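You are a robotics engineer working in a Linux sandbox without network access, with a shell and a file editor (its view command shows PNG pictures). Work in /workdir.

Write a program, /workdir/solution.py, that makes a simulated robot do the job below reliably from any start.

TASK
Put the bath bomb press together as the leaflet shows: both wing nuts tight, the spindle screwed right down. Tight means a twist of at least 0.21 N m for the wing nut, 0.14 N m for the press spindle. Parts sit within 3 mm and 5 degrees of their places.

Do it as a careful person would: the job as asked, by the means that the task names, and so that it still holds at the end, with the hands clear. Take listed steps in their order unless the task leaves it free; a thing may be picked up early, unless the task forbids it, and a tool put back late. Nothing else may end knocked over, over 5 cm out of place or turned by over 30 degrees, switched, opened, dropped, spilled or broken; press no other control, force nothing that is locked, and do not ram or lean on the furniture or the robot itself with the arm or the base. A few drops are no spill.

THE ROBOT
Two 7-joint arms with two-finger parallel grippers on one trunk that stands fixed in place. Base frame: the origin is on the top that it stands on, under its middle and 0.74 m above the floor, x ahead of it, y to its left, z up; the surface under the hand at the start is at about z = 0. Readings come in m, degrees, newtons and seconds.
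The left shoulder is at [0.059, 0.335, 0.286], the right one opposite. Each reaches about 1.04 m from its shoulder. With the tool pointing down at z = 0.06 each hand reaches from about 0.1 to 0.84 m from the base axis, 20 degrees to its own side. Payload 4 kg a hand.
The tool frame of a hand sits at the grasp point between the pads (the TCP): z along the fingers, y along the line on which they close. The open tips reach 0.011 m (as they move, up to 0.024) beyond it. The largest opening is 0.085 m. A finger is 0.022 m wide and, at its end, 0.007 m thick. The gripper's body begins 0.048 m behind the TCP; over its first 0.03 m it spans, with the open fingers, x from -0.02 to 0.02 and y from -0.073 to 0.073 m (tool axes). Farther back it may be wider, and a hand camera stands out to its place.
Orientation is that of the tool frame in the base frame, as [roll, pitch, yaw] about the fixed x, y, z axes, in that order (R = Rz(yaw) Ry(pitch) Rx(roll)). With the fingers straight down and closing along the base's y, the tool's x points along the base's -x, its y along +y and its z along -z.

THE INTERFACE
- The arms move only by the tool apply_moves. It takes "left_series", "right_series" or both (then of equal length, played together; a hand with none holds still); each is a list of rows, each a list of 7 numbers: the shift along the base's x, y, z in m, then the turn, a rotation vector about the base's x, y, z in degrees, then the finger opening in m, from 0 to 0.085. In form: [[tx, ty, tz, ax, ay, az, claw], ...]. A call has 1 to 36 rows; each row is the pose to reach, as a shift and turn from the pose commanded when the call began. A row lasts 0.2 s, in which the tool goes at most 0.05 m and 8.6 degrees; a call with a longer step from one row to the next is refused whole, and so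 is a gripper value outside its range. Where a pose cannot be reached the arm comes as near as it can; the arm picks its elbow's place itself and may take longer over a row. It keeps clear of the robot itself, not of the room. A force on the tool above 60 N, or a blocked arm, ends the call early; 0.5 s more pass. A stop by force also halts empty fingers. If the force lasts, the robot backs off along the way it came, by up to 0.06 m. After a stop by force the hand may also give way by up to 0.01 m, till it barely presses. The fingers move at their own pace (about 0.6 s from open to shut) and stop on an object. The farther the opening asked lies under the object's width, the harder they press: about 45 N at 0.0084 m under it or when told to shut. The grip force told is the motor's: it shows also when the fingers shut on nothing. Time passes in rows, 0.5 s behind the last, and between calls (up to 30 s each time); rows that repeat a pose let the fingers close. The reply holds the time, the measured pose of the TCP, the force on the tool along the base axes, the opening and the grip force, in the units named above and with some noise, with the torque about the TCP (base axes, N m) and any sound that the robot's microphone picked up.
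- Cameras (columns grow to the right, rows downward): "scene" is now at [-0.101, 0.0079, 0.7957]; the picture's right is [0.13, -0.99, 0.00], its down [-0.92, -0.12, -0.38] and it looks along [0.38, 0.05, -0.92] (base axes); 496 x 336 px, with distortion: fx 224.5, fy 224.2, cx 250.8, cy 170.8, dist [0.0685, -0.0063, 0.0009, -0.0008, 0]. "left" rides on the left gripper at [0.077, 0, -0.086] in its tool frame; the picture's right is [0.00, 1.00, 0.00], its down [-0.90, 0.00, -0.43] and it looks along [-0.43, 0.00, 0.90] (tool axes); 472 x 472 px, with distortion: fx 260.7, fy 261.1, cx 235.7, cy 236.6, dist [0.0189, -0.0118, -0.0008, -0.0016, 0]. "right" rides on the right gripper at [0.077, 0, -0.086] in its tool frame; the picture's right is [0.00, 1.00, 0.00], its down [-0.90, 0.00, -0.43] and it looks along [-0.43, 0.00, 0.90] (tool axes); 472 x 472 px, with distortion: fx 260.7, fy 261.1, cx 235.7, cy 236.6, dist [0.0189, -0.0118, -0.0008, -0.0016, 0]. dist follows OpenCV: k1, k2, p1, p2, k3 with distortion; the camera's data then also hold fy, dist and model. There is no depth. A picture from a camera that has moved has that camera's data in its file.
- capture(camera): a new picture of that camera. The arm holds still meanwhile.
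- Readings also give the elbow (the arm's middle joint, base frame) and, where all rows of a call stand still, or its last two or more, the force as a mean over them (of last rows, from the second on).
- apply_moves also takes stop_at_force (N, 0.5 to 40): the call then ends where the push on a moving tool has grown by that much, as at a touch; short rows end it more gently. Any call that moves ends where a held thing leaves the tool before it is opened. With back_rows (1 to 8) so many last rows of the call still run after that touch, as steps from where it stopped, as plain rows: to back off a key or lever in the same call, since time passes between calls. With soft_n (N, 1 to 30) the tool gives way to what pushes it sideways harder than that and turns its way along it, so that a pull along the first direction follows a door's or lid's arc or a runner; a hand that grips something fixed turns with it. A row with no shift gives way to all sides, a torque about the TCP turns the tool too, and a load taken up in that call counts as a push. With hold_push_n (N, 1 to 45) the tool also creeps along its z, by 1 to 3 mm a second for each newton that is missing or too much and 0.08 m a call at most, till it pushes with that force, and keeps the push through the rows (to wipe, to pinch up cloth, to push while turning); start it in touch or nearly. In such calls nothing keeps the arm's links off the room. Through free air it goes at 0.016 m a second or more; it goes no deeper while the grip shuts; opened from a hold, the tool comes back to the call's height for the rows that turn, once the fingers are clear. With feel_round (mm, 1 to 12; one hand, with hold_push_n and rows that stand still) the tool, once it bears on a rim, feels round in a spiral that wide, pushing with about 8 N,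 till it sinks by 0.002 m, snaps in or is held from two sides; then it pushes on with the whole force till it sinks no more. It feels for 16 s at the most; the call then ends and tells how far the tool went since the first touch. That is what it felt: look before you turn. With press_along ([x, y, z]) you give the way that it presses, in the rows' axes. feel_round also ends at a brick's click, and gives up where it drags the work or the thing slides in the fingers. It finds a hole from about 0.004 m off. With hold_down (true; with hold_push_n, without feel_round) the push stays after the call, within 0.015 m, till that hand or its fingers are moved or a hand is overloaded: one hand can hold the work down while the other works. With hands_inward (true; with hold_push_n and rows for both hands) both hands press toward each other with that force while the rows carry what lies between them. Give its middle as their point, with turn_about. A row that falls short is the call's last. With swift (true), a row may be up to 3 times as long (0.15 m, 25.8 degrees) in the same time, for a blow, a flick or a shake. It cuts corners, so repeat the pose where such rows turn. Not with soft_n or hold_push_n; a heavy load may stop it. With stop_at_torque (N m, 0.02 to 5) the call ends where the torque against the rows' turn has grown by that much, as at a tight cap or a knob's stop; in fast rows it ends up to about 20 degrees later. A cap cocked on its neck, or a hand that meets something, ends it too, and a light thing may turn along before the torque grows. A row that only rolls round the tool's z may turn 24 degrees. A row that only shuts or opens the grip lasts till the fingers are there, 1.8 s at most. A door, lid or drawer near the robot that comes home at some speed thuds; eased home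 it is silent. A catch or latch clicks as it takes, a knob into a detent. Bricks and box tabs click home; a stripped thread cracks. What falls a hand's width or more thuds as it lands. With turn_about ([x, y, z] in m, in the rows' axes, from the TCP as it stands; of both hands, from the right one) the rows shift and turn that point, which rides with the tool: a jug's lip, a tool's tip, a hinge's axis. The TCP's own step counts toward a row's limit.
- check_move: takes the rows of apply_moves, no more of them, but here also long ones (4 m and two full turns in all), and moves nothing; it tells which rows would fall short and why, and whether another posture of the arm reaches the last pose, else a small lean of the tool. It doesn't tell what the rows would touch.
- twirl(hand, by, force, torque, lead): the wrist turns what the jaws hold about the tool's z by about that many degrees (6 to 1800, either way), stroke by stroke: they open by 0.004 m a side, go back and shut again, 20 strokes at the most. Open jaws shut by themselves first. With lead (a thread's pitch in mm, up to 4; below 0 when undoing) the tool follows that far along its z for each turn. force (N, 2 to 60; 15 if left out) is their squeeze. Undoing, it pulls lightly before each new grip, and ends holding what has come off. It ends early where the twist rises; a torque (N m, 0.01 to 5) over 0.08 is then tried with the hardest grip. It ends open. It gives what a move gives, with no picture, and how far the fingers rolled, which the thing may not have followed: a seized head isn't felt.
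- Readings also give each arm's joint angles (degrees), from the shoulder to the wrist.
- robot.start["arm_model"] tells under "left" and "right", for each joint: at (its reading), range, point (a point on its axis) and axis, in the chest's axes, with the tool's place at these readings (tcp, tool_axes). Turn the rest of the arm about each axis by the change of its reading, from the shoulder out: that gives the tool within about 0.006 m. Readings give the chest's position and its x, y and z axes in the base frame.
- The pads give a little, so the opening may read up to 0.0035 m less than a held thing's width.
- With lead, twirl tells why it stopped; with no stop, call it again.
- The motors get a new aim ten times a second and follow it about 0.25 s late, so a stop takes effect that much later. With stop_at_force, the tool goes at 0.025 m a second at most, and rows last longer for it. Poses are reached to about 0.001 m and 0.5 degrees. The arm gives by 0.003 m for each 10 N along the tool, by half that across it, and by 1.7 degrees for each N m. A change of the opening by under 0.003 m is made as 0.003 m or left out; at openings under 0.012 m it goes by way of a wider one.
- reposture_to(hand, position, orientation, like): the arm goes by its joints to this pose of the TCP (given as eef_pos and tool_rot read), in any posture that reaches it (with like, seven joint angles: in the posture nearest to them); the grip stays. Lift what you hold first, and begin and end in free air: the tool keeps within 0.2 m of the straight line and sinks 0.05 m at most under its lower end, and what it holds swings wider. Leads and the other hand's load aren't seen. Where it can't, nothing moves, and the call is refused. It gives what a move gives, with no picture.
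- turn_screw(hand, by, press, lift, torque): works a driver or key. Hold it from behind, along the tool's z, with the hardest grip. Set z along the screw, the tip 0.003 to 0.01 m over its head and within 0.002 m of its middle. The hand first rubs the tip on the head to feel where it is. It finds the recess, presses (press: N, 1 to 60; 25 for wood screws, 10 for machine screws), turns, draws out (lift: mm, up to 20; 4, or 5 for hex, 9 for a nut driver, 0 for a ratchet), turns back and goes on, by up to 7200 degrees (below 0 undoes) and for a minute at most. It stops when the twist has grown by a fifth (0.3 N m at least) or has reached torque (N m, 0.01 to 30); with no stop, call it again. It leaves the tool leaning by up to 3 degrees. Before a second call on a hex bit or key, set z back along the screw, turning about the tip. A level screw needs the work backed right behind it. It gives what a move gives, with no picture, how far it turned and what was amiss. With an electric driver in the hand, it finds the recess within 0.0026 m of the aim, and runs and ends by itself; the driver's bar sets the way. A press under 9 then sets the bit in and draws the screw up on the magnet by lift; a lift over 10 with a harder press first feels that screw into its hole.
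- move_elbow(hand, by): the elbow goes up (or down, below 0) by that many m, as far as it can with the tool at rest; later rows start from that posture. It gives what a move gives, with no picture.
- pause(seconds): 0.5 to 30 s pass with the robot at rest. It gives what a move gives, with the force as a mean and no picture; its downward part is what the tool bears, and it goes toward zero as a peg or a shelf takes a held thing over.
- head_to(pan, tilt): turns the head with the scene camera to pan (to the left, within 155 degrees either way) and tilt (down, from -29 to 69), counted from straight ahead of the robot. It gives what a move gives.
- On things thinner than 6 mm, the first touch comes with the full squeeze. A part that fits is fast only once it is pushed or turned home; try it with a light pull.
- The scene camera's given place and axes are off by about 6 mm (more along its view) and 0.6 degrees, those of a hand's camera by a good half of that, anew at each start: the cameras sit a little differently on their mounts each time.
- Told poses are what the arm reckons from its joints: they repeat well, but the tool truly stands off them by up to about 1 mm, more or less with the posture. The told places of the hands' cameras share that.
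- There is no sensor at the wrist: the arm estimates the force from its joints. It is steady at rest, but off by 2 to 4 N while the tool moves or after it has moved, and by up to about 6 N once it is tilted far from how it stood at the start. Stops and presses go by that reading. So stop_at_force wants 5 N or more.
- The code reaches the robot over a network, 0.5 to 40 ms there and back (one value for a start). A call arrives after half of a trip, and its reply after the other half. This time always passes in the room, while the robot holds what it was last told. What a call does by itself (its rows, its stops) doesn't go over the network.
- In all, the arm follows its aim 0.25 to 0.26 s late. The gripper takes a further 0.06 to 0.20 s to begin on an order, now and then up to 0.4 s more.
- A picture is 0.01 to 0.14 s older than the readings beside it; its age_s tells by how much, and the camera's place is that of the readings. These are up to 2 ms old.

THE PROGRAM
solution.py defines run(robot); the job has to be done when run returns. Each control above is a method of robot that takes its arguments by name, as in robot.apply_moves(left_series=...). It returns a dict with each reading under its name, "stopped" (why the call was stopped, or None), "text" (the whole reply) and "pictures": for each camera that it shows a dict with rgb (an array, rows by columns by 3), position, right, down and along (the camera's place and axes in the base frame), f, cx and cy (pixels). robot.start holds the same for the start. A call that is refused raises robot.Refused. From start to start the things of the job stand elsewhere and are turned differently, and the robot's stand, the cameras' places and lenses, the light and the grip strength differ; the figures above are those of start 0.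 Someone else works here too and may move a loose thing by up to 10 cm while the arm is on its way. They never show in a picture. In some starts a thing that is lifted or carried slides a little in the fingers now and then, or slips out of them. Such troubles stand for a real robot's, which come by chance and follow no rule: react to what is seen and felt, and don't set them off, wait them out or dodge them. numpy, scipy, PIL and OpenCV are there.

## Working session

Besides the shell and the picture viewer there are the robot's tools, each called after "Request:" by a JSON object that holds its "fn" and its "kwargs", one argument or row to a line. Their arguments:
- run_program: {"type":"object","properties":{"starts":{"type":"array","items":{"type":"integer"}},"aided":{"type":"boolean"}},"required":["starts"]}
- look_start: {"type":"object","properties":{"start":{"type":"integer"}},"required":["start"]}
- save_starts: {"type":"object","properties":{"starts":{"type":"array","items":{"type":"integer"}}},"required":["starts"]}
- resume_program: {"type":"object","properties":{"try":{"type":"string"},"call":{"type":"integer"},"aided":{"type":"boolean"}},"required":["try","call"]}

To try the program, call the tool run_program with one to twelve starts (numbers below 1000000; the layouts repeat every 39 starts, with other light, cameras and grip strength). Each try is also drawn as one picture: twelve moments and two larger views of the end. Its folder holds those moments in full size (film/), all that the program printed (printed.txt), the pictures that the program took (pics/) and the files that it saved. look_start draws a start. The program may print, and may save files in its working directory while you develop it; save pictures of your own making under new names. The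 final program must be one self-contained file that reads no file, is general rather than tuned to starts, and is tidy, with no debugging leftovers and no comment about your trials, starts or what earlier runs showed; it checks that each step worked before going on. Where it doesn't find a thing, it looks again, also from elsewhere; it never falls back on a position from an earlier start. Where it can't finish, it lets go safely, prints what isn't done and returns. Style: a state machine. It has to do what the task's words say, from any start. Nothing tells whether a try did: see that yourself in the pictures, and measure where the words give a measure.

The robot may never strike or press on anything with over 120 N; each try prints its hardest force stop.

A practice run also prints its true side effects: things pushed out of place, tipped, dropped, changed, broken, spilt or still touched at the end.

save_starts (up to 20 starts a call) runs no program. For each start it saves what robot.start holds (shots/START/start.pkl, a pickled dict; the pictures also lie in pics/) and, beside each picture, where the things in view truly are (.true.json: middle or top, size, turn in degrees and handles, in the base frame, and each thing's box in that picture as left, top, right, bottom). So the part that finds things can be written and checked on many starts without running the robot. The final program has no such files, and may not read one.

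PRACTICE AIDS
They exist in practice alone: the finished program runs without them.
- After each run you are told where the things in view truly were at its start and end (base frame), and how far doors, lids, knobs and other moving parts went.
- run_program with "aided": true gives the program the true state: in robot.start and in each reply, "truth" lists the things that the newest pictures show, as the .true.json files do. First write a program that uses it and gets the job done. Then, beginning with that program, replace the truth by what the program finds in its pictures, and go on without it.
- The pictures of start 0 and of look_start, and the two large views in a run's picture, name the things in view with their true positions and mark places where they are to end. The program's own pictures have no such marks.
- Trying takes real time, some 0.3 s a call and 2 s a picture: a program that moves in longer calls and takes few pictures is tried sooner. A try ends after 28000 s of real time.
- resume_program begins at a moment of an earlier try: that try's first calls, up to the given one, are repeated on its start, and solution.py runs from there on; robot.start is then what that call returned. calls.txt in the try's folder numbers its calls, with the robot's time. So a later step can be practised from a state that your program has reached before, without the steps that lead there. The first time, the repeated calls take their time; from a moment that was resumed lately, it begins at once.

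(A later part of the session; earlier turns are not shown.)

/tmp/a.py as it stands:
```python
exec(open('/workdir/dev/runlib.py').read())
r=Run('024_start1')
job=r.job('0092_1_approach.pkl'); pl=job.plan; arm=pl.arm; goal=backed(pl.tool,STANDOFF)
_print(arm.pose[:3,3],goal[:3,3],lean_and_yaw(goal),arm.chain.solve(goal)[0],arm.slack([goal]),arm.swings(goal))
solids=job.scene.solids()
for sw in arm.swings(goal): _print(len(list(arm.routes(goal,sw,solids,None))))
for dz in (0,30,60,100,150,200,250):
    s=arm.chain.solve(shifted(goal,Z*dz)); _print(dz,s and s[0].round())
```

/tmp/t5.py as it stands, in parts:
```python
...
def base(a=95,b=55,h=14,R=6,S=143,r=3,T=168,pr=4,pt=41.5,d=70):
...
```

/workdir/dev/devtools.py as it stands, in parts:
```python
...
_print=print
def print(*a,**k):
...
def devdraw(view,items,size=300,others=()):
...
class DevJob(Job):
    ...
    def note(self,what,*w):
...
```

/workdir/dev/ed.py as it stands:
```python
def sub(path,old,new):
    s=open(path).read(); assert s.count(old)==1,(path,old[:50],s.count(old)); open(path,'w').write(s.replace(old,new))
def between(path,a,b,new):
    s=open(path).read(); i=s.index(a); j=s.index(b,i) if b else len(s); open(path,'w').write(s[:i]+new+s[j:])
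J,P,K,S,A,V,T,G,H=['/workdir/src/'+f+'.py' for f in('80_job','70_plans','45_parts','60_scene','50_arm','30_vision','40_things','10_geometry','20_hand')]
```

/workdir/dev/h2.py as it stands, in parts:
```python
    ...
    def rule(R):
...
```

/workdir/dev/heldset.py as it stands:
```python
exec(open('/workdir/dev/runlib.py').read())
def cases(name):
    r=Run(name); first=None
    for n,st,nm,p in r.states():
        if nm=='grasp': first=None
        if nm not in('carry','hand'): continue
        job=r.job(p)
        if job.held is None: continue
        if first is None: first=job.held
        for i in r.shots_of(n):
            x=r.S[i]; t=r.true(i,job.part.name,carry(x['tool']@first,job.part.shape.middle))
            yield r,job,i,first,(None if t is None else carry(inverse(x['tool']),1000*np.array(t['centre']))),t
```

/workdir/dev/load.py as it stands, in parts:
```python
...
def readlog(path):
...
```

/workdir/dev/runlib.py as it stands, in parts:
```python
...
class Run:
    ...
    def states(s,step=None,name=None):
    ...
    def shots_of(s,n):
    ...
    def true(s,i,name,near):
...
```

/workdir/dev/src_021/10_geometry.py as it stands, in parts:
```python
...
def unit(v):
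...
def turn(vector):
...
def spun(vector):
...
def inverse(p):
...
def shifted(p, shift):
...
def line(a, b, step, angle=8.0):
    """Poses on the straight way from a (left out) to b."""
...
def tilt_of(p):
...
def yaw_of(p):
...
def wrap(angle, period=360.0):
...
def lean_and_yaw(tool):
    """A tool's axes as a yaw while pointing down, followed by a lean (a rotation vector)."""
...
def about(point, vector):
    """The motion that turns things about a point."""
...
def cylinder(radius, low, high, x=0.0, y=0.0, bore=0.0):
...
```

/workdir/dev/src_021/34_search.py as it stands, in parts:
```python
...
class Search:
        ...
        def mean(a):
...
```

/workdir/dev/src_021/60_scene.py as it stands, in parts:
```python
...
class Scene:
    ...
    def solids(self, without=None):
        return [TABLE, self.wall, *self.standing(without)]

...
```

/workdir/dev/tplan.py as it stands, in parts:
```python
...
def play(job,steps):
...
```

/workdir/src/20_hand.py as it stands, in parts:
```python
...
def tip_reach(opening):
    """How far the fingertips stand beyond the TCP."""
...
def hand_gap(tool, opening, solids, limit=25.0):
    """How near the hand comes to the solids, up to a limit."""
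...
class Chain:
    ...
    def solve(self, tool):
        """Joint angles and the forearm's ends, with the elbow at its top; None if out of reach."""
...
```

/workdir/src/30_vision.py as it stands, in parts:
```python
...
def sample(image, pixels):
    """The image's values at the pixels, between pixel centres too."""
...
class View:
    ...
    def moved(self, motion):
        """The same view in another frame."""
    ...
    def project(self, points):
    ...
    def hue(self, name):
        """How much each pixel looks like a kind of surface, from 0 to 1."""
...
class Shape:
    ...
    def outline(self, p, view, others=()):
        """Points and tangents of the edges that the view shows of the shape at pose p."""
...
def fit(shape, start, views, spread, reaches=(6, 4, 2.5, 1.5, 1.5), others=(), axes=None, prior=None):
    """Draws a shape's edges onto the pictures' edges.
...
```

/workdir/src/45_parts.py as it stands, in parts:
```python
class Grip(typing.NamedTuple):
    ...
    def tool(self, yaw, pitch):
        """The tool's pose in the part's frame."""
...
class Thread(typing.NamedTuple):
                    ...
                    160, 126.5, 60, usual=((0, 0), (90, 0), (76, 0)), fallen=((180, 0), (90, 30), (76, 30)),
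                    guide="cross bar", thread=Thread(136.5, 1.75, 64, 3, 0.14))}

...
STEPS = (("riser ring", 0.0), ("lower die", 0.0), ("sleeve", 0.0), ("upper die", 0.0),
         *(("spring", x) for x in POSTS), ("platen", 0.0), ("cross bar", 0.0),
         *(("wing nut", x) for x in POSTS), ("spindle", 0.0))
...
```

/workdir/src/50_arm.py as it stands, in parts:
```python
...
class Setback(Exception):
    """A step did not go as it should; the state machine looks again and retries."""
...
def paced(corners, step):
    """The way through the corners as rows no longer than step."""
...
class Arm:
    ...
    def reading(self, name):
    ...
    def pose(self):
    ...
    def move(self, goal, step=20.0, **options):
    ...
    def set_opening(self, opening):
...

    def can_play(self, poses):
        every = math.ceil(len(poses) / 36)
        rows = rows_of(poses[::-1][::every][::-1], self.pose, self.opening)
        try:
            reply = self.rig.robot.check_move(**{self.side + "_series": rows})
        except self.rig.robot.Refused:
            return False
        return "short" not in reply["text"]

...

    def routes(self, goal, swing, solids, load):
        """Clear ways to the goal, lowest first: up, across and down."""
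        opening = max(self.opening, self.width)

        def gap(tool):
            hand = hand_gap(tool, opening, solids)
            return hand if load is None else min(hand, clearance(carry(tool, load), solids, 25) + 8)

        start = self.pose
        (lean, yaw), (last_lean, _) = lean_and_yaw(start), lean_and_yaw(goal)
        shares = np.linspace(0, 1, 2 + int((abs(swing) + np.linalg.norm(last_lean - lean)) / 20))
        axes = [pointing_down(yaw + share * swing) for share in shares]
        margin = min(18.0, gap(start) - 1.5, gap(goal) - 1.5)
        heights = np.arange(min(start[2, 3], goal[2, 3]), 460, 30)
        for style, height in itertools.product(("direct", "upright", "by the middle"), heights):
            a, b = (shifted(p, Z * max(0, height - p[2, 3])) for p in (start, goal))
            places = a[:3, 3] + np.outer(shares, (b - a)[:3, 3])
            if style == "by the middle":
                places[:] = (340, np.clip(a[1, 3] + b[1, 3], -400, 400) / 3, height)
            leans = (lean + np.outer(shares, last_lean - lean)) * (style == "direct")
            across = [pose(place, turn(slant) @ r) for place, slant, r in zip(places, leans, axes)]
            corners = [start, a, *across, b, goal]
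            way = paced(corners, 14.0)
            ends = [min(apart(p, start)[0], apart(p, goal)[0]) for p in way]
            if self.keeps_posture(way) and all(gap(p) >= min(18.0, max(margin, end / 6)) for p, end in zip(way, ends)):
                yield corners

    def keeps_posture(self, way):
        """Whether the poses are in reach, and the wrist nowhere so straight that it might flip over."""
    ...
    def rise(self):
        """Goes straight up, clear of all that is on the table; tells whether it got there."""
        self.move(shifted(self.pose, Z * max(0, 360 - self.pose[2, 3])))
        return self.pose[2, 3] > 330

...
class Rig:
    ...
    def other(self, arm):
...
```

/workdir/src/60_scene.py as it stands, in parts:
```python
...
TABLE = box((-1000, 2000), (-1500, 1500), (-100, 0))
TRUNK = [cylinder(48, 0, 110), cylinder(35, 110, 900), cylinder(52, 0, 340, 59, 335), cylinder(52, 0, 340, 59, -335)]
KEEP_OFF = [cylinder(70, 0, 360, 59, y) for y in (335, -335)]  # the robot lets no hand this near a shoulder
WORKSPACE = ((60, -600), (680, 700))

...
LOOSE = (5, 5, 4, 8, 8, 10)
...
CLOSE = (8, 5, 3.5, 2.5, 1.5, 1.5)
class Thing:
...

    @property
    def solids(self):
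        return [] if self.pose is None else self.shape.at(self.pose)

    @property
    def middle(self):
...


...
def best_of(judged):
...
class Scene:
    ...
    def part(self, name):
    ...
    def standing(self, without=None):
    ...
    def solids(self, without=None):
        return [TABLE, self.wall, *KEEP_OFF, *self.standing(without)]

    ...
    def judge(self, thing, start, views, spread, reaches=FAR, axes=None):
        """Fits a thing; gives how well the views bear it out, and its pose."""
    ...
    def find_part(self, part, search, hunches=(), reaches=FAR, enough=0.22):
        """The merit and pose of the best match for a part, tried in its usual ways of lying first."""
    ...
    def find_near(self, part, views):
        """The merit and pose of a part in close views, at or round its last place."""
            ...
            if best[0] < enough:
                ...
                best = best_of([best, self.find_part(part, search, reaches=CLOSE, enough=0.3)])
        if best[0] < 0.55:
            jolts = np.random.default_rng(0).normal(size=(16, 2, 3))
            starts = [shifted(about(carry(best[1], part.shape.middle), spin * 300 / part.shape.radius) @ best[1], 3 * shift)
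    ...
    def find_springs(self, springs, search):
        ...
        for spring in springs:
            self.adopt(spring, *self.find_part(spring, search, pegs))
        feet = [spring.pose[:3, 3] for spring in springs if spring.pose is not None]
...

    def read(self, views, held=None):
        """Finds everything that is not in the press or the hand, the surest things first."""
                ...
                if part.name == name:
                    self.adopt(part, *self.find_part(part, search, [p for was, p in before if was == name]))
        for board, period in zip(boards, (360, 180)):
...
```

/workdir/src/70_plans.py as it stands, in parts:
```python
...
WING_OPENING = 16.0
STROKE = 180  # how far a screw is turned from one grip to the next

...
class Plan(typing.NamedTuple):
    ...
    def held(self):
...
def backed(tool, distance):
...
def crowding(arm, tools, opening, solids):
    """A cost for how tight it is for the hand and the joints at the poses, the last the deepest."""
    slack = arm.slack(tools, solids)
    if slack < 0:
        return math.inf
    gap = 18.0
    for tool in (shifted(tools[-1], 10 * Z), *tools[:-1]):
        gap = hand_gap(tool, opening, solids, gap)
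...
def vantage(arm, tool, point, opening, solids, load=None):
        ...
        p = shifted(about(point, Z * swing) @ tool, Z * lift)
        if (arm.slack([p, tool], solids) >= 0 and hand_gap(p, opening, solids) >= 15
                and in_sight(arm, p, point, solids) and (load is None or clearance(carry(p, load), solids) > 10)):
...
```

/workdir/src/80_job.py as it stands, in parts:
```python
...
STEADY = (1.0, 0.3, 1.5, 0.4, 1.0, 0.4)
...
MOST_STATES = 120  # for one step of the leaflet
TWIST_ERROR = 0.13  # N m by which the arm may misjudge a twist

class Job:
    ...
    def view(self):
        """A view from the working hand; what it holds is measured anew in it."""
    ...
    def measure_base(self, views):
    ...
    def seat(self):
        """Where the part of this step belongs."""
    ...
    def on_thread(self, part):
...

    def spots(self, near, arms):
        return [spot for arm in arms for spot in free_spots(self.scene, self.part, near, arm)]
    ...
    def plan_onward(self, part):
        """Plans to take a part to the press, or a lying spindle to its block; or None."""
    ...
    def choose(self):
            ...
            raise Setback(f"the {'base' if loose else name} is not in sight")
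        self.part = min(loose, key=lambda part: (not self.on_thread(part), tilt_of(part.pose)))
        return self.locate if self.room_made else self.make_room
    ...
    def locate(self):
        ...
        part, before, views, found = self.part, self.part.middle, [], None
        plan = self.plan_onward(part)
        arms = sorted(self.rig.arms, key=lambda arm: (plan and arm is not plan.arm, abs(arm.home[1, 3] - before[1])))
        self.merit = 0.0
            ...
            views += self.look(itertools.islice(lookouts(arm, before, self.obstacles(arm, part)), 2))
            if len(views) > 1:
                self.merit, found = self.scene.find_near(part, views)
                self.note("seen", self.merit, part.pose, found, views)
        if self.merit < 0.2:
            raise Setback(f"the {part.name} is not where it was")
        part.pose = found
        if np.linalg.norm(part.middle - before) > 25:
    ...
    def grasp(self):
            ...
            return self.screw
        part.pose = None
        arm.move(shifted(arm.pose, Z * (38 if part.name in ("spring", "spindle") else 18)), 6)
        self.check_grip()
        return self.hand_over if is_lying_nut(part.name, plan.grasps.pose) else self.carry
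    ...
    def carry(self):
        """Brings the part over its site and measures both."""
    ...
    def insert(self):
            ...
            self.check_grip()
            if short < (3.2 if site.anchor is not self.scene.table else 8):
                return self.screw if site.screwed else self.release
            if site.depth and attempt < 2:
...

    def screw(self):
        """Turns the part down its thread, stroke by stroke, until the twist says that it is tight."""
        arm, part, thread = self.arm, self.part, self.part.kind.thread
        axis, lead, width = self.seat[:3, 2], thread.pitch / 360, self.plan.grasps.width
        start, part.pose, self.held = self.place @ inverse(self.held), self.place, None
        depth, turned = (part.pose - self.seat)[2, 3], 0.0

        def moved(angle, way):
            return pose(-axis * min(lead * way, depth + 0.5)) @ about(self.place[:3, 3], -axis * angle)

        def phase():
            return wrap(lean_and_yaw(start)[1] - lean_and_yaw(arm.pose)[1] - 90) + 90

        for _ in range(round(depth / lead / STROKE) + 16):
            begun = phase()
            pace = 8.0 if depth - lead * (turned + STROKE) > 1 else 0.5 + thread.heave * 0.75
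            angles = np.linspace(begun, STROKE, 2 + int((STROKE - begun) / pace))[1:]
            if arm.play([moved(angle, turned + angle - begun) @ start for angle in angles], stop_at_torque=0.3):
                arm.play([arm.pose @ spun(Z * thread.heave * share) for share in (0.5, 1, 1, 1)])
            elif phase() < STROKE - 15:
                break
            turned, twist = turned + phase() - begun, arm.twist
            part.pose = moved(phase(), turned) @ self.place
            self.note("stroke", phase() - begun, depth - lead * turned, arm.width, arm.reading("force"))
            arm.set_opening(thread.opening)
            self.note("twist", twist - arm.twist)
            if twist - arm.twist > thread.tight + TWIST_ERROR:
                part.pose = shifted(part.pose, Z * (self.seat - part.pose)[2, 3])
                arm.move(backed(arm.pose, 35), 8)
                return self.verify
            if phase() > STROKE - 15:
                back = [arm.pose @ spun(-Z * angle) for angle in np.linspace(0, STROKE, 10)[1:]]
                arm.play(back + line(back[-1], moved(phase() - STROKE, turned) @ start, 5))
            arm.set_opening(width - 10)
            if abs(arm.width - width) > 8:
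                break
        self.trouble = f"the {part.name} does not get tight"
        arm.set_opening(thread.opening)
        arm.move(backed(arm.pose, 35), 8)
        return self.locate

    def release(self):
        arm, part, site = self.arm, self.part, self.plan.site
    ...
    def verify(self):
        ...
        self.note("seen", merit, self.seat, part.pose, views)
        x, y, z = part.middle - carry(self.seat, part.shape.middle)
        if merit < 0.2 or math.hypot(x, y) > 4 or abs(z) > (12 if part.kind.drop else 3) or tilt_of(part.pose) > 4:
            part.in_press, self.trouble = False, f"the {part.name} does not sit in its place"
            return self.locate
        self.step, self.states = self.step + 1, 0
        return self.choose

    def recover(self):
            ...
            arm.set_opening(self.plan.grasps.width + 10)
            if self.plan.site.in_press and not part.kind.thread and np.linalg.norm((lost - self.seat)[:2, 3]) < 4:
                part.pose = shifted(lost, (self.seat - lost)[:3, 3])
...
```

```bash
cd /workdir && cat > /tmp/e.py <<'E'
exec(open('/workdir/dev/ed.py').read())
sub(A,'''    def routes(self, goal, swing, solids, load):''','''    def lifted(self, tool, height):
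        """The pose raised to a height, or as near to it as the arm reaches with ease."""
        for lift in np.arange(height - tool[2, 3], 0, -15):
            solved = self.chain.solve(shifted(tool, Z * lift))
            if solved and solved[0][3] > 18:
                return shifted(tool, Z * lift)
        return tool

    def routes(self, goal, swing, solids, load):''')
sub(A,"a, b = (shifted(p, Z * max(0, height - p[2, 3])) for p in (start, goal))","a, b = self.lifted(start, height), self.lifted(goal, height)")
sub(A,"self.move(shifted(self.pose, Z * max(0, 360 - self.pose[2, 3])))","self.move(self.lifted(self.pose, 360))")
E
python3 /tmp/e.py; python3 /tmp/a.py | head -2; python3 dev/m.py 024_start5 660 682 held; cat dev/h1.py
```

```text
[ 299.7 -540.1  330. ] [185.78 358.01 111.56] (array([3.44, 6.66, 0.  ]), -27.33963513078144) [  76.43   64.07   -0.     35.34   -7.42   78.89 -102.44] 12.33811353080003 [np.float64(22.760452135725462)]
0
exec(open('/workdir/dev/heldset.py').read())
rng=np.random.default_rng(1); out=[]
for name in sys.argv[2:]:
    for r,job,i,first,c,t in cases(name):
        if c is None: continue
        x=r.S[i]; sh=job.part.shape; tool=x['tool']; v=[r.view(i).moved(inverse(tool))]
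        d=c-carry(first,sh.middle)
        if np.linalg.norm(d)>12 or abs(t['tilt']-tilt_of(tool@first))>2.5 or np.linalg.norm(d[:2])>3 or x['width']>30 and job.part.name=='wing nut': continue
        ref=fit(sh,shifted(first,d*[1,0,1]),v,STEADY,(3,2,1.5,1.5))
        down,pads=-tool[2,:3]*[1,0,1],Z*(tip_reach(x['width'])-8)
        for k in range(4):
            slide,swing=[(rng.normal()*.7,0),(rng.uniform(2,10),0),(0,rng.choice([-1,1])*rng.uniform(4,16)),(rng.uniform(1,7),rng.normal()*6)][k]
            prior=about(pads,-Y*swing)@shifted(ref.pose,-down*slide)
            F=[fit(sh,prior,v,STEADY,(4,3,2,1.5,1.5))]+[fit(sh,shifted(about(pads,Y*sw)@prior,down*sl),v,STEADY,(3,2,1.5)) for sw in (0,3,-3,6,-6,10,-10,15,-15) for sl in (0,3,6,9,12) if sl or sw]
            rows=[]
            for f in F:
                e=carry(f.pose,sh.skin[::7])-carry(ref.pose,sh.skin[::7]) if job.part.kind.period else carry(f.pose,[Z*0,sh.middle*2])-carry(ref.pose,[Z*0,sh.middle*2])
                dep=inverse(prior)@f.pose
                rows.append((f.support,f.count,sh.colour_match(f.pose,v),np.abs(e[:,:2]).max(),np.abs(e[:,2]).max(),np.linalg.norm(carry(f.pose@inverse(prior),pads)-pads),abs(turn_of((f.pose@inverse(prior))[:3,:3])[1])))
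            out.append((name,i,job.part.name,k,ref.support,np.array(rows)))
pickle.dump(out,open(sys.argv[1],'wb'))
```

```bash
cd /workdir && cat >> /tmp/a.py <<'E'
_print('gap goal',hand_gap(goal,arm.opening,solids),arm.opening,[ (round(hand_gap(shifted(goal,Z*dz),arm.opening,solids),1)) for dz in range(0,100,10)])
_print([(i,round(hand_gap(shifted(goal,Z*60),arm.opening,[s]),1)) for i,s in enumerate(solids) if hand_gap(shifted(goal,Z*60),arm.opening,[s])<25])
_print(job.scene.base.pose[:3,3],yaw_of(job.scene.base.pose))
b=arm.lifted(goal,330); way=paced([arm.pose,b,goal],14.); _print(b[:3,3],arm.keeps_posture(way),[round(hand_gap(p,arm.opening,solids)) for p in way])
E
python3 /tmp/a.py | tail -4
```

```text
gap goal 10.468679659410313 68.0 [10.5, 10.5, 10.5, 10.5, 10.5, 10.5, 10.5, 10.5, 10.5, 10.5]
[(2, 10.5)]
[186.3   32.19  -0.52] 11.512028058510134
[185.78 358.01 210.  ] True [25, 25, 25, 25, 25, 25, 25, 25, 25, 25, 25, 25, 25, 25, 25, 25, 25, 25, 25, 25, 25, 25, 25, 25, 25, 25, 25, 25, 25, 25, 25, 25, 25, 25, 25, 25, 25, 25, 25, 25, 25, 25, 25, 25, 25, 25, 25, 25, 25, 25, 25, 25, 25, 25, 25, 25, 25, 25, 25, 24, 17, 12, 9, 8, 10, 10, 10, 10, 10, 10, 10, 10, 10]
```

View /tmp/m.jpg

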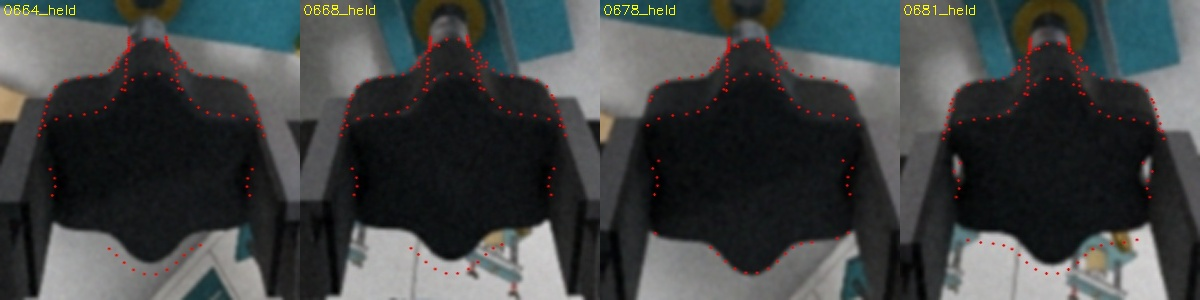

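```bash
cd /workdir && cat dev/heldset.py dev/h2.py; cat > /tmp/e.py <<'E'
exec(open('/workdir/dev/ed.py').read())
sub(S,"return [TABLE, self.wall, *KEEP_OFF, *self.standing(without)]","return [TABLE, self.wall, *self.standing(without)]")
sub(S,"KEEP_OFF = [cylinder(70, 0, 360, 59, y) for y in (335, -335)]  # the robot lets no hand this near a shoulder\n","")
sub(P,"STROKE = 180","KEEP_OFF = [cylinder(70, 0, 360, 59, y) for y in (335, -335)]  # the robot lets no hand this near a shoulder\nSTROKE = 180")
sub(P,"""    slack = arm.slack(tools, solids)
    if slack < 0:
        return math.inf
    gap = 18.0
""","""    solids, gap = solids + KEEP_OFF, 18.0
    slack = arm.slack(tools, solids)
    if slack < 0:
        return math.inf
""")
sub(P,"if (arm.slack([p, tool], solids) >= 0 and hand_gap(p, opening, solids) >= 15","if (arm.slack([p, tool], solids) >= 0 and hand_gap(p, opening, solids) >= 18")
E
python3 /tmp/e.py; python3 /tmp/a.py | sed -n 2p; grep -n "KEEP_OFF" src/*.py dev/*.py | cut -c1-80
```

```text
exec(open('/workdir/dev/runlib.py').read())
def cases(name):
    r=Run(name); first=None
    for n,st,nm,p in r.states():
        if nm=='grasp': first=None
        if nm not in('carry','hand'): continue
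        job=r.job(p)
        if job.held is None: continue
        if first is None: first=job.held
        for i in r.shots_of(n):
            x=r.S[i]; t=r.true(i,job.part.name,carry(x['tool']@first,job.part.shape.middle))
            yield r,job,i,first,(None if t is None else carry(inverse(x['tool']),1000*np.array(t['centre']))),t
import pickle,numpy as np,collections
D=pickle.load(open('/tmp/h_a.pkl','rb'))+pickle.load(open('/tmp/h_b.pkl','rb'))
def ev(label,rule):
    bad=collections.defaultdict(lambda:[0,0,0,0,0])
    for n,i,nm,k,s,R in D:
        j=rule(R); bad[nm][4]+=k==0; bad[nm][k]+=int(R[j,3]>1.6 or R[j,4]>2.5)
    print(label.ljust(22),np.sum(list(bad.values()),0),' '.join(f'{n[:5]}{"/".join(map(str,b))}' for n,b in bad.items()))
def mk(ratio,pw,col=0,pen=0,floor=0):
    def rule(R):
        s=(R[:,0]-floor)*(R[:,1]/R[:,1].max())**pw*R[:,2]**col/(1+pen*((R[:,5]/10)**2+(R[:,6]/15)**2)); j=1+s[1:].argmax()
        return j if s[j]>ratio*s[0]+.03 else 0
    return rule
if __name__=='__main__':
  ev('oracle',lambda R:np.argmin(np.maximum(R[:,3]/1.6,R[:,4]/2.5)))
  for a in [(1.35,0),(1.35,.5),(1.2,.5),(1.2,1),(1.1,.5),(1.1,1),(1.0,1),(1.1,.5,.5),(1.1,.5,0,.1),(1.1,1,0,.1),(1.0,.5,0,.15),(1.0,1,0,.15),(1.1,.5,0,.1,.15)]: ev(str(a),mk(*a))
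20
src/70_plans.py:8:KEEP_OFF = [cylinder(70, 0, 360, 59, y) for y in (335, -335)] 
src/70_plans.py:72:    solids, gap = solids + KEEP_OFF, 18.0
```

```bash
cd /workdir && cat > dev/h3.py <<'E'
exec(open('/workdir/dev/heldset.py').read())
def lining(sh,p,view,d=1.5):
    pts=sh.outline(p,view)[0]; mid=carry(p,sh.middle); w=mid-pts; s=unit(view.eye-pts); w-=s*(w*s).sum(1,keepdims=True)
    return float(sample(view.hue(sh.hue),view.project(pts+d*unit(w))).mean()) if len(pts) else 0
out=[]
for name in sys.argv[2:]:
    for r,job,i,first,c,t in cases(name):
        if c is None or getattr(job,'gripped',None) is None: continue
        x=r.S[i]; sh=job.part.shape; tool=x['tool']; v=[r.view(i).moved(inverse(tool))]
        if np.linalg.norm(c-carry(first,sh.middle))>14 or x['width']>30 and job.part.name=='wing nut': continue
        down,pads=-tool[2,:3]*[1,0,1],Z*(tip_reach(x['width'])-8)
        ref=fit(sh,shifted(first,(c-carry(first,sh.middle))*[1,0,1]),v,STEADY,(3,2,1.5,1.5))
        for k,s0 in enumerate((None,5,8)):
            g=job.gripped if s0 is None else shifted(ref.pose,-down*s0)
            starts=[(0.0,g)]
            for slide,swing in itertools.product((0,3,6,9,12,-3),(0,3,-3,6,-6,10,-10)):
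                starts.append((0.07+0.1*(slide<0)+0.15*(swing!=0)+abs(swing)/100,shifted(about(pads,Y*swing)@g,down*slide)))
            rows=[]
            for dbt,st in starts:
                f=fit(sh,st,v,STEADY,(3,2,1.5,1.5)); e=carry(f.pose,[Z*0,sh.middle*2])-carry(ref.pose,[Z*0,sh.middle*2])
                rows.append((f.support,f.count,dbt,lining(sh,f.pose,v[0]),lining(sh,f.pose,v[0],.8),np.abs(e[:,:2]).max(),np.abs(e[:,2]).max()))
            out.append((name,i,job.part.name,k,np.array(rows)))
pickle.dump(out,open(sys.argv[1],'wb'))
E
(time python3 dev/h3.py /tmp/h_a.pkl 024_start{0,1,2}) 2>&1 | grep -v '^$' | head -3 & python3 dev/h3.py /tmp/h_b.pkl 024_start{5,13,19}; wait
cat > dev/h4.py <<'E'
import pickle,numpy as np,collections
D=pickle.load(open('/tmp/h_a.pkl','rb'))+pickle.load(open('/tmp/h_b.pkl','rb'))
def ev(label,rule):
    bad=collections.defaultdict(lambda:[0,0,0,0])
    for n,i,nm,k,R in D:
        j=rule(R); bad[nm][3]+=k==0; bad[nm][k]+=int(R[j,5]>1.6 or R[j,6]>2.5)
    print(label.ljust(14),np.sum(list(bad.values()),0),' '.join(f'{n[:5]}{"/".join(map(str,b))}' for n,b in bad.items()))
for col in (3,4):
  for pw in (0,1,2,3,5): ev(str((col,pw)),lambda R:np.argmax(R[:,0]*np.sqrt(R[:,1])/(1+R[:,2])*R[:,col]**pw))
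E
python3 dev/h4.py
```

```text
real	2m28.120s
user	2m25.228s
sys	0m0.730s
(3, 0)         [ 12  16  14 136] riser0/0/0/14 lower0/0/0/13 sleev0/0/0/12 upper2/0/0/12 sprin3/9/8/22 plate0/1/1/8 cross0/0/0/8 wing 0/2/2/30 spind7/4/3/17
(3, 1)         [ 16  22  18 136] riser0/0/0/14 lower0/0/0/13 sleev0/0/0/12 upper2/0/0/12 sprin6/14/11/22 plate0/1/0/8 cross0/0/0/8 wing 0/1/1/30 spind8/6/6/17
(3, 2)         [ 22  25  21 136] riser0/0/0/14 lower0/0/0/13 sleev0/0/0/12 upper2/0/0/12 sprin10/16/12/22 plate0/1/0/8 cross0/0/0/8 wing 1/1/1/30 spind9/7/8/17
(3, 3)         [ 33  34  30 136] riser0/0/0/14 lower0/0/0/13 sleev4/2/2/12 upper2/0/0/12 sprin12/19/17/22 plate0/1/0/8 cross2/1/0/8 wing 1/1/1/30 spind12/10/10/17
(3, 5)         [ 56  50  45 136] riser1/1/0/14 lower2/2/2/13 sleev7/3/2/12 upper3/0/0/12 sprin18/21/21/22 plate0/1/1/8 cross8/7/5/8 wing 2/2/1/30 spind15/13/13/17
(4, 0)         [ 12  16  14 136] riser0/0/0/14 lower0/0/0/13 sleev0/0/0/12 upper2/0/0/12 sprin3/9/8/22 plate0/1/1/8 cross0/0/0/8 wing 0/2/2/30 spind7/4/3/17
(4, 1)         [ 19  22  18 136] riser0/0/0/14 lower0/0/0/13 sleev0/0/0/12 upper2/0/0/12 sprin8/13/11/22 plate0/1/1/8 cross0/0/0/8 wing 1/0/0/30 spind8/8/6/17
(4, 2)         [ 26  35  31 136] riser0/0/0/14 lower0/0/0/13 sleev2/3/3/12 upper2/1/1/12 sprin11/18/16/22 plate0/1/1/8 cross0/0/0/8 wing 2/1/1/30 spind9/11/9/17
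(4, 3)         [ 46  49  47 136] riser0/0/0/14 lower0/0/0/13 sleev5/8/8/12 upper2/1/1/12 sprin16/20/21/22 plate0/1/1/8 cross6/4/2/8 wing 3/1/1/30 spind14/14/13/17
(4, 5)         [ 60  64  60 136] riser1/1/0/14 lower0/2/2/13 sleev10/9/9/12 upper2/2/1/12 sprin19/21/21/22 plate0/1/1/8 cross8/8/8/8 wing 5/5/5/30 spind15/15/13/17
```

```bash
cd /workdir && cat > dev/sf.py <<'E'
# sf.py RUN... : side forces per stroke (closed - open) and pose error
exec(open('/workdir/dev/runlib.py').read())
for name in sys.argv[1:]:
    r=Run(name); L={i:(n,k,x) for n,k,x,i in readlog(r.d+'/log.pkl')}; st=list(r.states())
    for (n,step,nm,p),nx in zip(st,st[1:]):
        if nm!='screw': continue
        job=r.job(p); side=job.arm.side; o=''; F=lambda i:np.array(L[i][2][side+'_force']); W=lambda i:1000*L[i][2][side+'_gripper_width']; thr=40 if step<10 else 55
        c=0
        for i in range(n+2,nx[0]-1):
            if W(i)>thr>W(i-1) and c<9: c+=1; o+=' (%.0f %.0f %.0f)'%tuple(F(i-1)-F(i))
        t=r.true(r.shots_of(nx[0])[0],job.part.name,job.place[:3,3]) if r.shots_of(nx[0]) else None
        _print(name[4:],step,'held',job.held[:2,3].round(1),'e',t and (job.place[:2,3]-1000*np.array(t['centre'][:2])).round(1),o)
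E
python3 dev/sf.py 024_start{0,1,5,13}
```

```text
start0 8 held [-0.7  0.1] e [ 0.8 -0.5]  (2 -2 3) (4 2 0) (3 0 4) (1 -0 -0) (2 1 0) (2 -1 0) (2 1 1) (4 -0 1) (0 -1 5)
start0 9 held [-0.6 -0.1] e [-2.7  1.9]  (-2 1 7) (3 -0 -11) (0 -2 7) (3 -1 -13) (0 0 0) (1 4 8) (4 4 -6) (0 7 8) (7 1 -9)
start0 10 held [-0.5  0.2] e [ 0.8 -1.1]  (-2 -2 7) (-0 -0 -0) (-3 -2 -8) (-1 0 6) (-3 4 -9) (-2 0 6) (-2 2 -7) (-0 -0 0) (-2 1 4)
start1 8 held [-0.4 -0. ] e [-0.3  0.2]  (0 -4 6) (-0 -2 -2) (0 0 1) (-0 0 0) (-3 -1 0) (0 -0 0) (-0 -1 3) (-0 -0 1) (-3 -1 1)
start1 9 held [-0.2  0. ] e [-0.7 -0.3]  (1 1 4) (2 -2 0) (0 -0 -0) (3 -2 0) (0 -1 1) (2 0 1) (0 0 -0) (1 0 0) (2 0 0)
start1 10 held [-0.1  0.1] e [-0.5 -0.5]  (-0 0 6) (1 4 -5) (2 1 7) (-0 3 -3) (2 2 4) (2 4 0) (2 1 4) (2 4 0) (1 1 0)
start5 8 held [-1.4  0.1] e [ 6.  -4.3]  (-0 2 4) (-3 -2 0) (-0 -3 0) (-3 -2 1) (-2 -1 1) (-0 0 0) (-5 -3 1) (-4 -3 1) (-7 -4 -0)
start5 9 held [-0.4  0. ] e [-0.1 -1.1]  (0 2 8) (4 -1 -6) (2 2 5) (6 1 -7) (2 2 8) (5 3 -6) (2 3 6) (4 3 -6) (4 5 2)
start5 10 held [ 4.1 -0. ] e [-0.4 -0.4]  (-1 -4 15) (2 3 -20)
start5 10 held [ 0.6 -0. ] e [ 0.2 -0.1]  (-2 -4 -0) (1 -3 0) (-2 -4 2) (0 -4 0) (-0 -1 0) (-2 -1 0) (-1 -4 2) (1 -3 -0) (-2 -4 0)
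start13 8 held [-0.7  0.1] e [-2.7  6.3]  (-1 -4 6) (5 -5 -5) (4 -8 5) (6 -6 -4) (6 -6 4) (7 -4 1) (8 -4 3) (9 -4 0) (0 -1 1)
start13 8 held [-0.5 -0. ] e [0.  0.3] 
start13 9 held [-0.1  0.1] e [ 0.3 -0.5]  (-3 -0 3) (-7 -2 0) (-9 -4 1) (-11 -2 -0) (-11 -1 3) (-9 3 -0) (-10 2 -0) (-9 4 1) (-12 1 1)
start13 10 held [-0.8 -0. ] e [0.3 0.4]  (-0 0 0) (0 0 0) (1 0 0) (1 -1 -1) (-0 4 -0) (0 0 0) (-0 -1 3) (-1 -1 3) (-1 3 2)
```

```bash
cd /workdir && cat > /tmp/e.py <<'E'
exec(open('/workdir/dev/ed.py').read())
between(J,"    def screw(self):","    def release(self):",'''    def screw(self):
        """Turns the part down its thread, stroke by stroke, until the twist says that it is tight."""
        arm, part, thread = self.arm, self.part, self.part.kind.thread
        axis, lead, width = self.seat[:3, 2], thread.pitch / 360, self.plan.grasps.width
        place, part.pose, self.held = self.place, self.place, None
        depth, turned, proof, narrowest = (place - self.seat)[2, 3], 0.0, 0.0, arm.width

        def moved(angle, sunk):
            return pose(-axis * min(sunk, depth + 0.5)) @ about(place[:3, 3], -axis * angle)

        def phase():
            return wrap(lean_and_yaw(place @ inverse(self.gripped))[1] - lean_and_yaw(arm.pose)[1] - 90) + 90

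        for _ in range(round(depth / lead / STROKE) + 16):
            begun = phase()
            pace = 8.0 if depth - lead * (turned + STROKE) > 1 else 0.5 + thread.heave * 0.75
            angles = np.linspace(0, STROKE - begun, 2 + int((STROKE - begun) / pace))[1:]
            stopped = arm.play([moved(angle, lead * angle) @ arm.pose for angle in angles], stop_at_torque=0.3)
            if stopped:
                arm.play([arm.pose @ spun(Z * thread.heave * share) for share in (0.5, 1, 1, 1)])
            elif phase() < STROKE - 15:
                break
            turned, pried, narrowest = turned + phase() - begun, arm.width - narrowest, min(narrowest, arm.width)
            part.pose = moved(phase(), lead * turned) @ place
            self.note("stroke", phase() - begun, depth - lead * turned, arm.width, arm.reading("force"))
            force, twist = arm.let_go(thread.opening)
            self.note("twist", twist)
            proof = max(0.0, proof + twist - thread.tight)
            if stopped and (proof > SURE_TWIST or (pried > 1.5 and twist > thread.tight / 2)):
                part.pose = shifted(part.pose, Z * (self.seat - part.pose)[2, 3])
                arm.move(backed(arm.pose, 35), 8)
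                return self.verify
            if phase() > STROKE - 15:
                place = shifted(place, GIVE * force * [1, 1, 0])
                back = [arm.pose @ spun(-Z * angle) for angle in np.linspace(0, STROKE, 10)[1:]]
                arm.play(back + line(back[-1], moved(phase() - STROKE, lead * turned) @ place @ inverse(self.gripped), 5))
            arm.set_opening(width - 10)
            if abs(arm.width - width) > 8:
                break
        self.trouble = f"the {part.name} does not get tight"
        arm.set_opening(thread.opening)
        arm.move(backed(arm.pose, 35), 8)
        return self.locate

''')
sub(J,"TWIST_ERROR = 0.13  # N m by which the arm may misjudge a twist","SURE_TWIST = 0.25  # N m by which the last strokes' twists, summed, must exceed the least; the arm judges them roughly\nGIVE = 0.12  # mm by which the hand stands off a thread's axis for each N of side force")
sub(A,'''    @property
    def twist(self):
        return float(self.reading("ft_torque")[2])

''','')
sub(A,'''    def can_play(self, poses):''','''    def let_go(self, opening):
        """Opens the fingers; gives the force and the twist about the vertical that they bore."""
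        force, torque = self.reading("force"), self.reading("ft_torque")
        self.set_opening(opening)
        return force - self.reading("force"), float((torque - self.reading("ft_torque"))[2])

    def can_play(self, poses):''')
sub(K,"Thread(136.5, 1.75, 64, 3, 0.14)","Thread(136.5, 1.75, 64, 2, 0.14)")
sub(J,"""            if short < (3.2 if site.anchor is not self.scene.table else 8):
""","""            if short < (8 if site.anchor is self.scene.table else max(3.2, site.screwed * attempt * site.depth / 5)):
""")
# seated parts
sub(J,'''    def spots(self, near, arms):''','''    def seated(self, part):
        x, y, z = part.middle - carry(self.seat, part.shape.middle)
        return math.hypot(x, y) < 4 and abs(z) < (12 if part.kind.drop else 3) and tilt_of(part.pose) < 4

    def at_seat(self, p, reach=15.0):
        """Whether a pose lies over or under the place of this step's part."""
        return np.linalg.norm((p - self.seat)[:2, 3]) < reach

    def spots(self, near, arms):''')
sub(J,'''        x, y, z = part.middle - carry(self.seat, part.shape.middle)
        if merit < 0.2 or math.hypot(x, y) > 4 or abs(z) > (12 if part.kind.drop else 3) or tilt_of(part.pose) > 4:
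            part.in_press, self.trouble = False, f"the {part.name} does not sit in its place"
            return self.locate
        self.step, self.states = self.step + 1, 0
        return self.choose
''','''        if merit > 0.2 and self.seated(part):
            return self.advance
        part.in_press, self.trouble = False, f"the {part.name} does not sit in its place"
        return self.locate

    def advance(self):
        self.part.in_press, self.step, self.states = True, self.step + 1, 0
        return self.choose
''')
sub(J,'''            if len(views) > 1:
                self.merit, found''','''            if len(views) > 1:
                if self.at_seat(part.pose):
                    self.measure_base(views)
                self.merit, found''')
sub(J,'''        plan = self.plan_onward(part)
        if plan is None and self.on_thread(part):''','''        if self.seated(part) and not part.kind.thread:
            return self.advance
        plan = self.plan_onward(part)
        if plan is None and self.on_thread(part):''')
sub(J,'''        part.pose = None
        arm.move(shifted(arm.pose, Z * (38 if part.name in ("spring", "spindle") else 18)), 6)
''','''        lift = 38 if part.name in ("spring", "spindle") else 18
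        if self.at_seat(part.pose):
            lift = max(lift, part.kind.entry + 10 - part.pose[2, 3])
        part.pose = None
        arm.move(shifted(arm.pose, Z * lift), 6)
''')
sub(J,"np.linalg.norm((lost - self.seat)[:2, 3]) < 4:","self.at_seat(lost, 4):")
sub(J,"key=lambda part: (not self.on_thread(part), tilt_of(part.pose))","key=lambda part: (not self.at_seat(part.pose), tilt_of(part.pose))")
sub(S,'''        if best[0] < 0.55:
''','''        if part.name == "spring" and tilt_of(best[1]) > 45:
            starts = [best[1] @ pose(Z * slide) for slide in range(-20, 21, 4)]
            best = best_of([best, self.best(part, starts, views, LOOSE, CLOSE[2:])])
        if best[0] < 0.55:
''')
sub(S,'''    def read(self, views, held=None):''','''    def seats(self, part):
        """If a part is the next to go into the press, the poses in which it may be there already."""
        kind, (name, x) = part.kind, STEPS[sum(other.in_press for other in self.parts)]
        if name != part.name or self.base.pose is None:
            return []
        ways = itertools.product((kind.seat + 1, kind.thread.start - 1), range(0, kind.period, 20)) if kind.thread else [(kind.seat, 0)]
        return [self.base.pose @ pose((x, 0, z), turn(Z * yaw)) for z, yaw in ways]

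    def read(self, views, held=None):''')
sub(S,"[p for was, p in before if was == name]))","[p for was, p in before if was == name] + self.seats(part)))")
sub(S,"self.find_part(spring, search, pegs))","self.find_part(spring, search, pegs + self.seats(spring)))")
E
python3 /tmp/e.py && (P=spring python3 dev/resurvey.py 024_start19 024_start1 > /tmp/o1 & P='wing nut' python3 dev/resurvey.py 024_start13 >/tmp/o2;  P=spring python3 dev/resurvey.py 024_start2 >> /tmp/o2; wait; cat /tmp/o1 /tmp/o2)
```

```text
024_start19 0 32s  spring:e1 t3 m0.35 spring:e1 t2 m0.28
024_start19 191 25s  spring:e2 t1 m0.48 spring:e3 t89 m0.05
024_start19 281 32s  spring:e1 t1 m0.37 spring:e1 t89 m0.66
024_start19 421 18s  spring:e3 t89 m0.58
024_start19 472 25s  spring:LOST
024_start19 543 22s  spring:e8 t88 m0.29
024_start19 592 19s  spring:e2 t90 m0.67
024_start19 641 26s  spring:e5 t89 m0.39
024_start19 698 19s  spring:e3 t89 m0.60
024_start19 754 17s  spring:e2 t89 m0.68
024_start1 0 22s  spring:e2 t1 m0.16 spring:e0 t1 m0.16
024_start1 95 23s  spring:e0 t1 m0.27 spring:e1 t0 m0.34
024_start13 0 28s  wing nut:e1 t94 m0.54 wing nut:e1 t86 m0.51
024_start13 449 23s  wing nut:e0 t2 m0.62 wing nut:e0 t99 m0.55
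024_start13 506 26s  wing nut:e0 t99 m0.58 wing nut:e1 t3 m0.54
024_start13 563 18s  wing nut:e1 t2 m0.55 wing nut:e0 t103 m0.55
024_start13 614 17s  wing nut:e1 t2 m0.63 wing nut:e0 t100 m0.51
024_start2 0 29s  spring:e2 t1 m0.42 spring:e2 t1 m0.42
024_start2 255 21s  spring:e4 t88 m0.38
024_start2 318 19s  spring:e4 t85 m0.34
024_start2 376 17s  spring:e3 t90 m0.15
024_start2 425 23s  spring:e4 t88 m0.39
024_start2 501 17s  spring:e4 t90 m0.40
024_start2 573 15s  spring:e4 t88 m0.39
```

```bash
cd /workdir && python3 dev/relook.py spring 024_start19 024_start2 & cd /workdir && python3 dev/relook.py 'wing nut' 024_start13; wait; python3 dev/m.py 024_start13 490 562 seen
```

```text
024_start19  l171:0.86/0.3,0/t0 l321:0.87/0.4,-0/t0 v347:0.85/0.6,0/t0 l353:0.32/7.2,1/t-0 l374:0.31/2.9,-1/t-0 l405:0.48/1.6,-1/t-0 l738:0.27/12.4,-1/t1
024_start2  l201:0.90/0.2,0/t0 v230:0.65/0.5,-1/t0 l236:0.72/0.4,-0/t0
024_start13  l296:0.43/0.6,1/t-0 l332:0.64/0.3,-0/t0 l430:0.48/1.1,0/t0 l490:0.30/3.0,8/t5 l547:0.20/8.0,5/t-96 l598:0.19/1.4,2/t-12 l662:0.52/0.7,0/t0 v679:0.17/0.8,-1/t0 l685:0.56/1.0,1/t0 l722:0.66/1.3,-0/t0 v806:0.14/0.8,-1/t0
```

View /tmp/m.jpg

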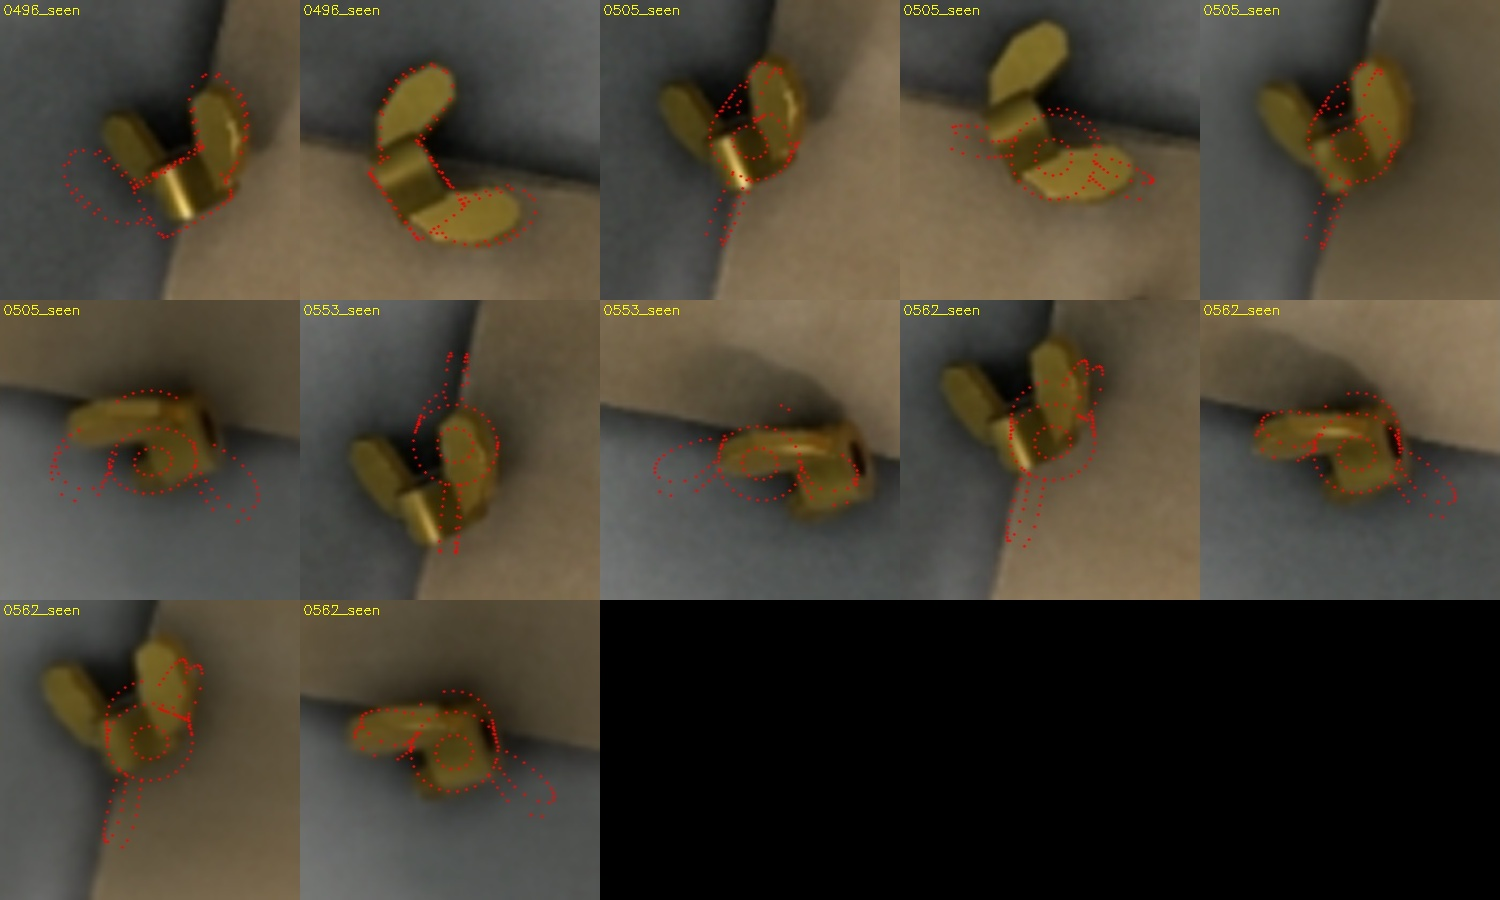

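```bash
cd /workdir && cat > /tmp/e.py <<'E'
exec(open('/workdir/dev/ed.py').read())
sub(J,'''            raise Setback(f"the {part.name} is not where it was")
''','''            part.pose = None
            return self.choose
''')
E
python3 /tmp/e.py; cat > /tmp/a.py <<'E'
exec(open('/workdir/dev/runlib.py').read())
r=Run('024_start19'); ims=[]
for n,st,nm,p in r.states(name='locate'):
    if n not in(353,374,738): continue
    job=r.job(p); ids=r.shots_of(n)[:2]; part=job.part; views=[r.view(i) for i in ids]; t=r.true(ids[-1],part.name,part.middle)
    m,q=job.scene.find_near(part,views); e=carry(q,part.shape.middle)-1000*np.array(t['centre']); ax=e@q[:3,2]
    _print(n,round(m,2),e,[f"{job.scene.judge(part,q@pose(Z*(s-ax)),views,(.3,.3,.3,1,1,1),(1.5,1.5))[0]:.2f}" for s in (-14,-10,-7,-4,-2,0,2,4,7,10,14)],round(ax,1))
    ims.append(np.vstack([devdraw(v,[(part.shape,q)],size=400) for v in views]))
cv2.imwrite('/tmp/m.jpg',np.hstack(ims))
E
python3 /tmp/a.py
```

```text
353 0.32 [-2.6  -6.75  0.57] ['0.20', '0.22', '0.24', '0.21', '0.28', '0.28', '0.21', '0.24', '0.21', '0.19', '0.17'] 7.2
374 0.31 [ 2.4  -1.69 -0.69] ['0.18', '0.24', '0.20', '0.19', '0.21', '0.24', '0.25', '0.24', '0.21', '0.20', '0.19'] -0.8
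738 0.27 [12.35  1.11 -0.83] ['0.06', '0.17', '0.12', '0.25', '0.21', '0.21', '0.21', '0.22', '0.22', '0.22', '0.18'] -0.6
```

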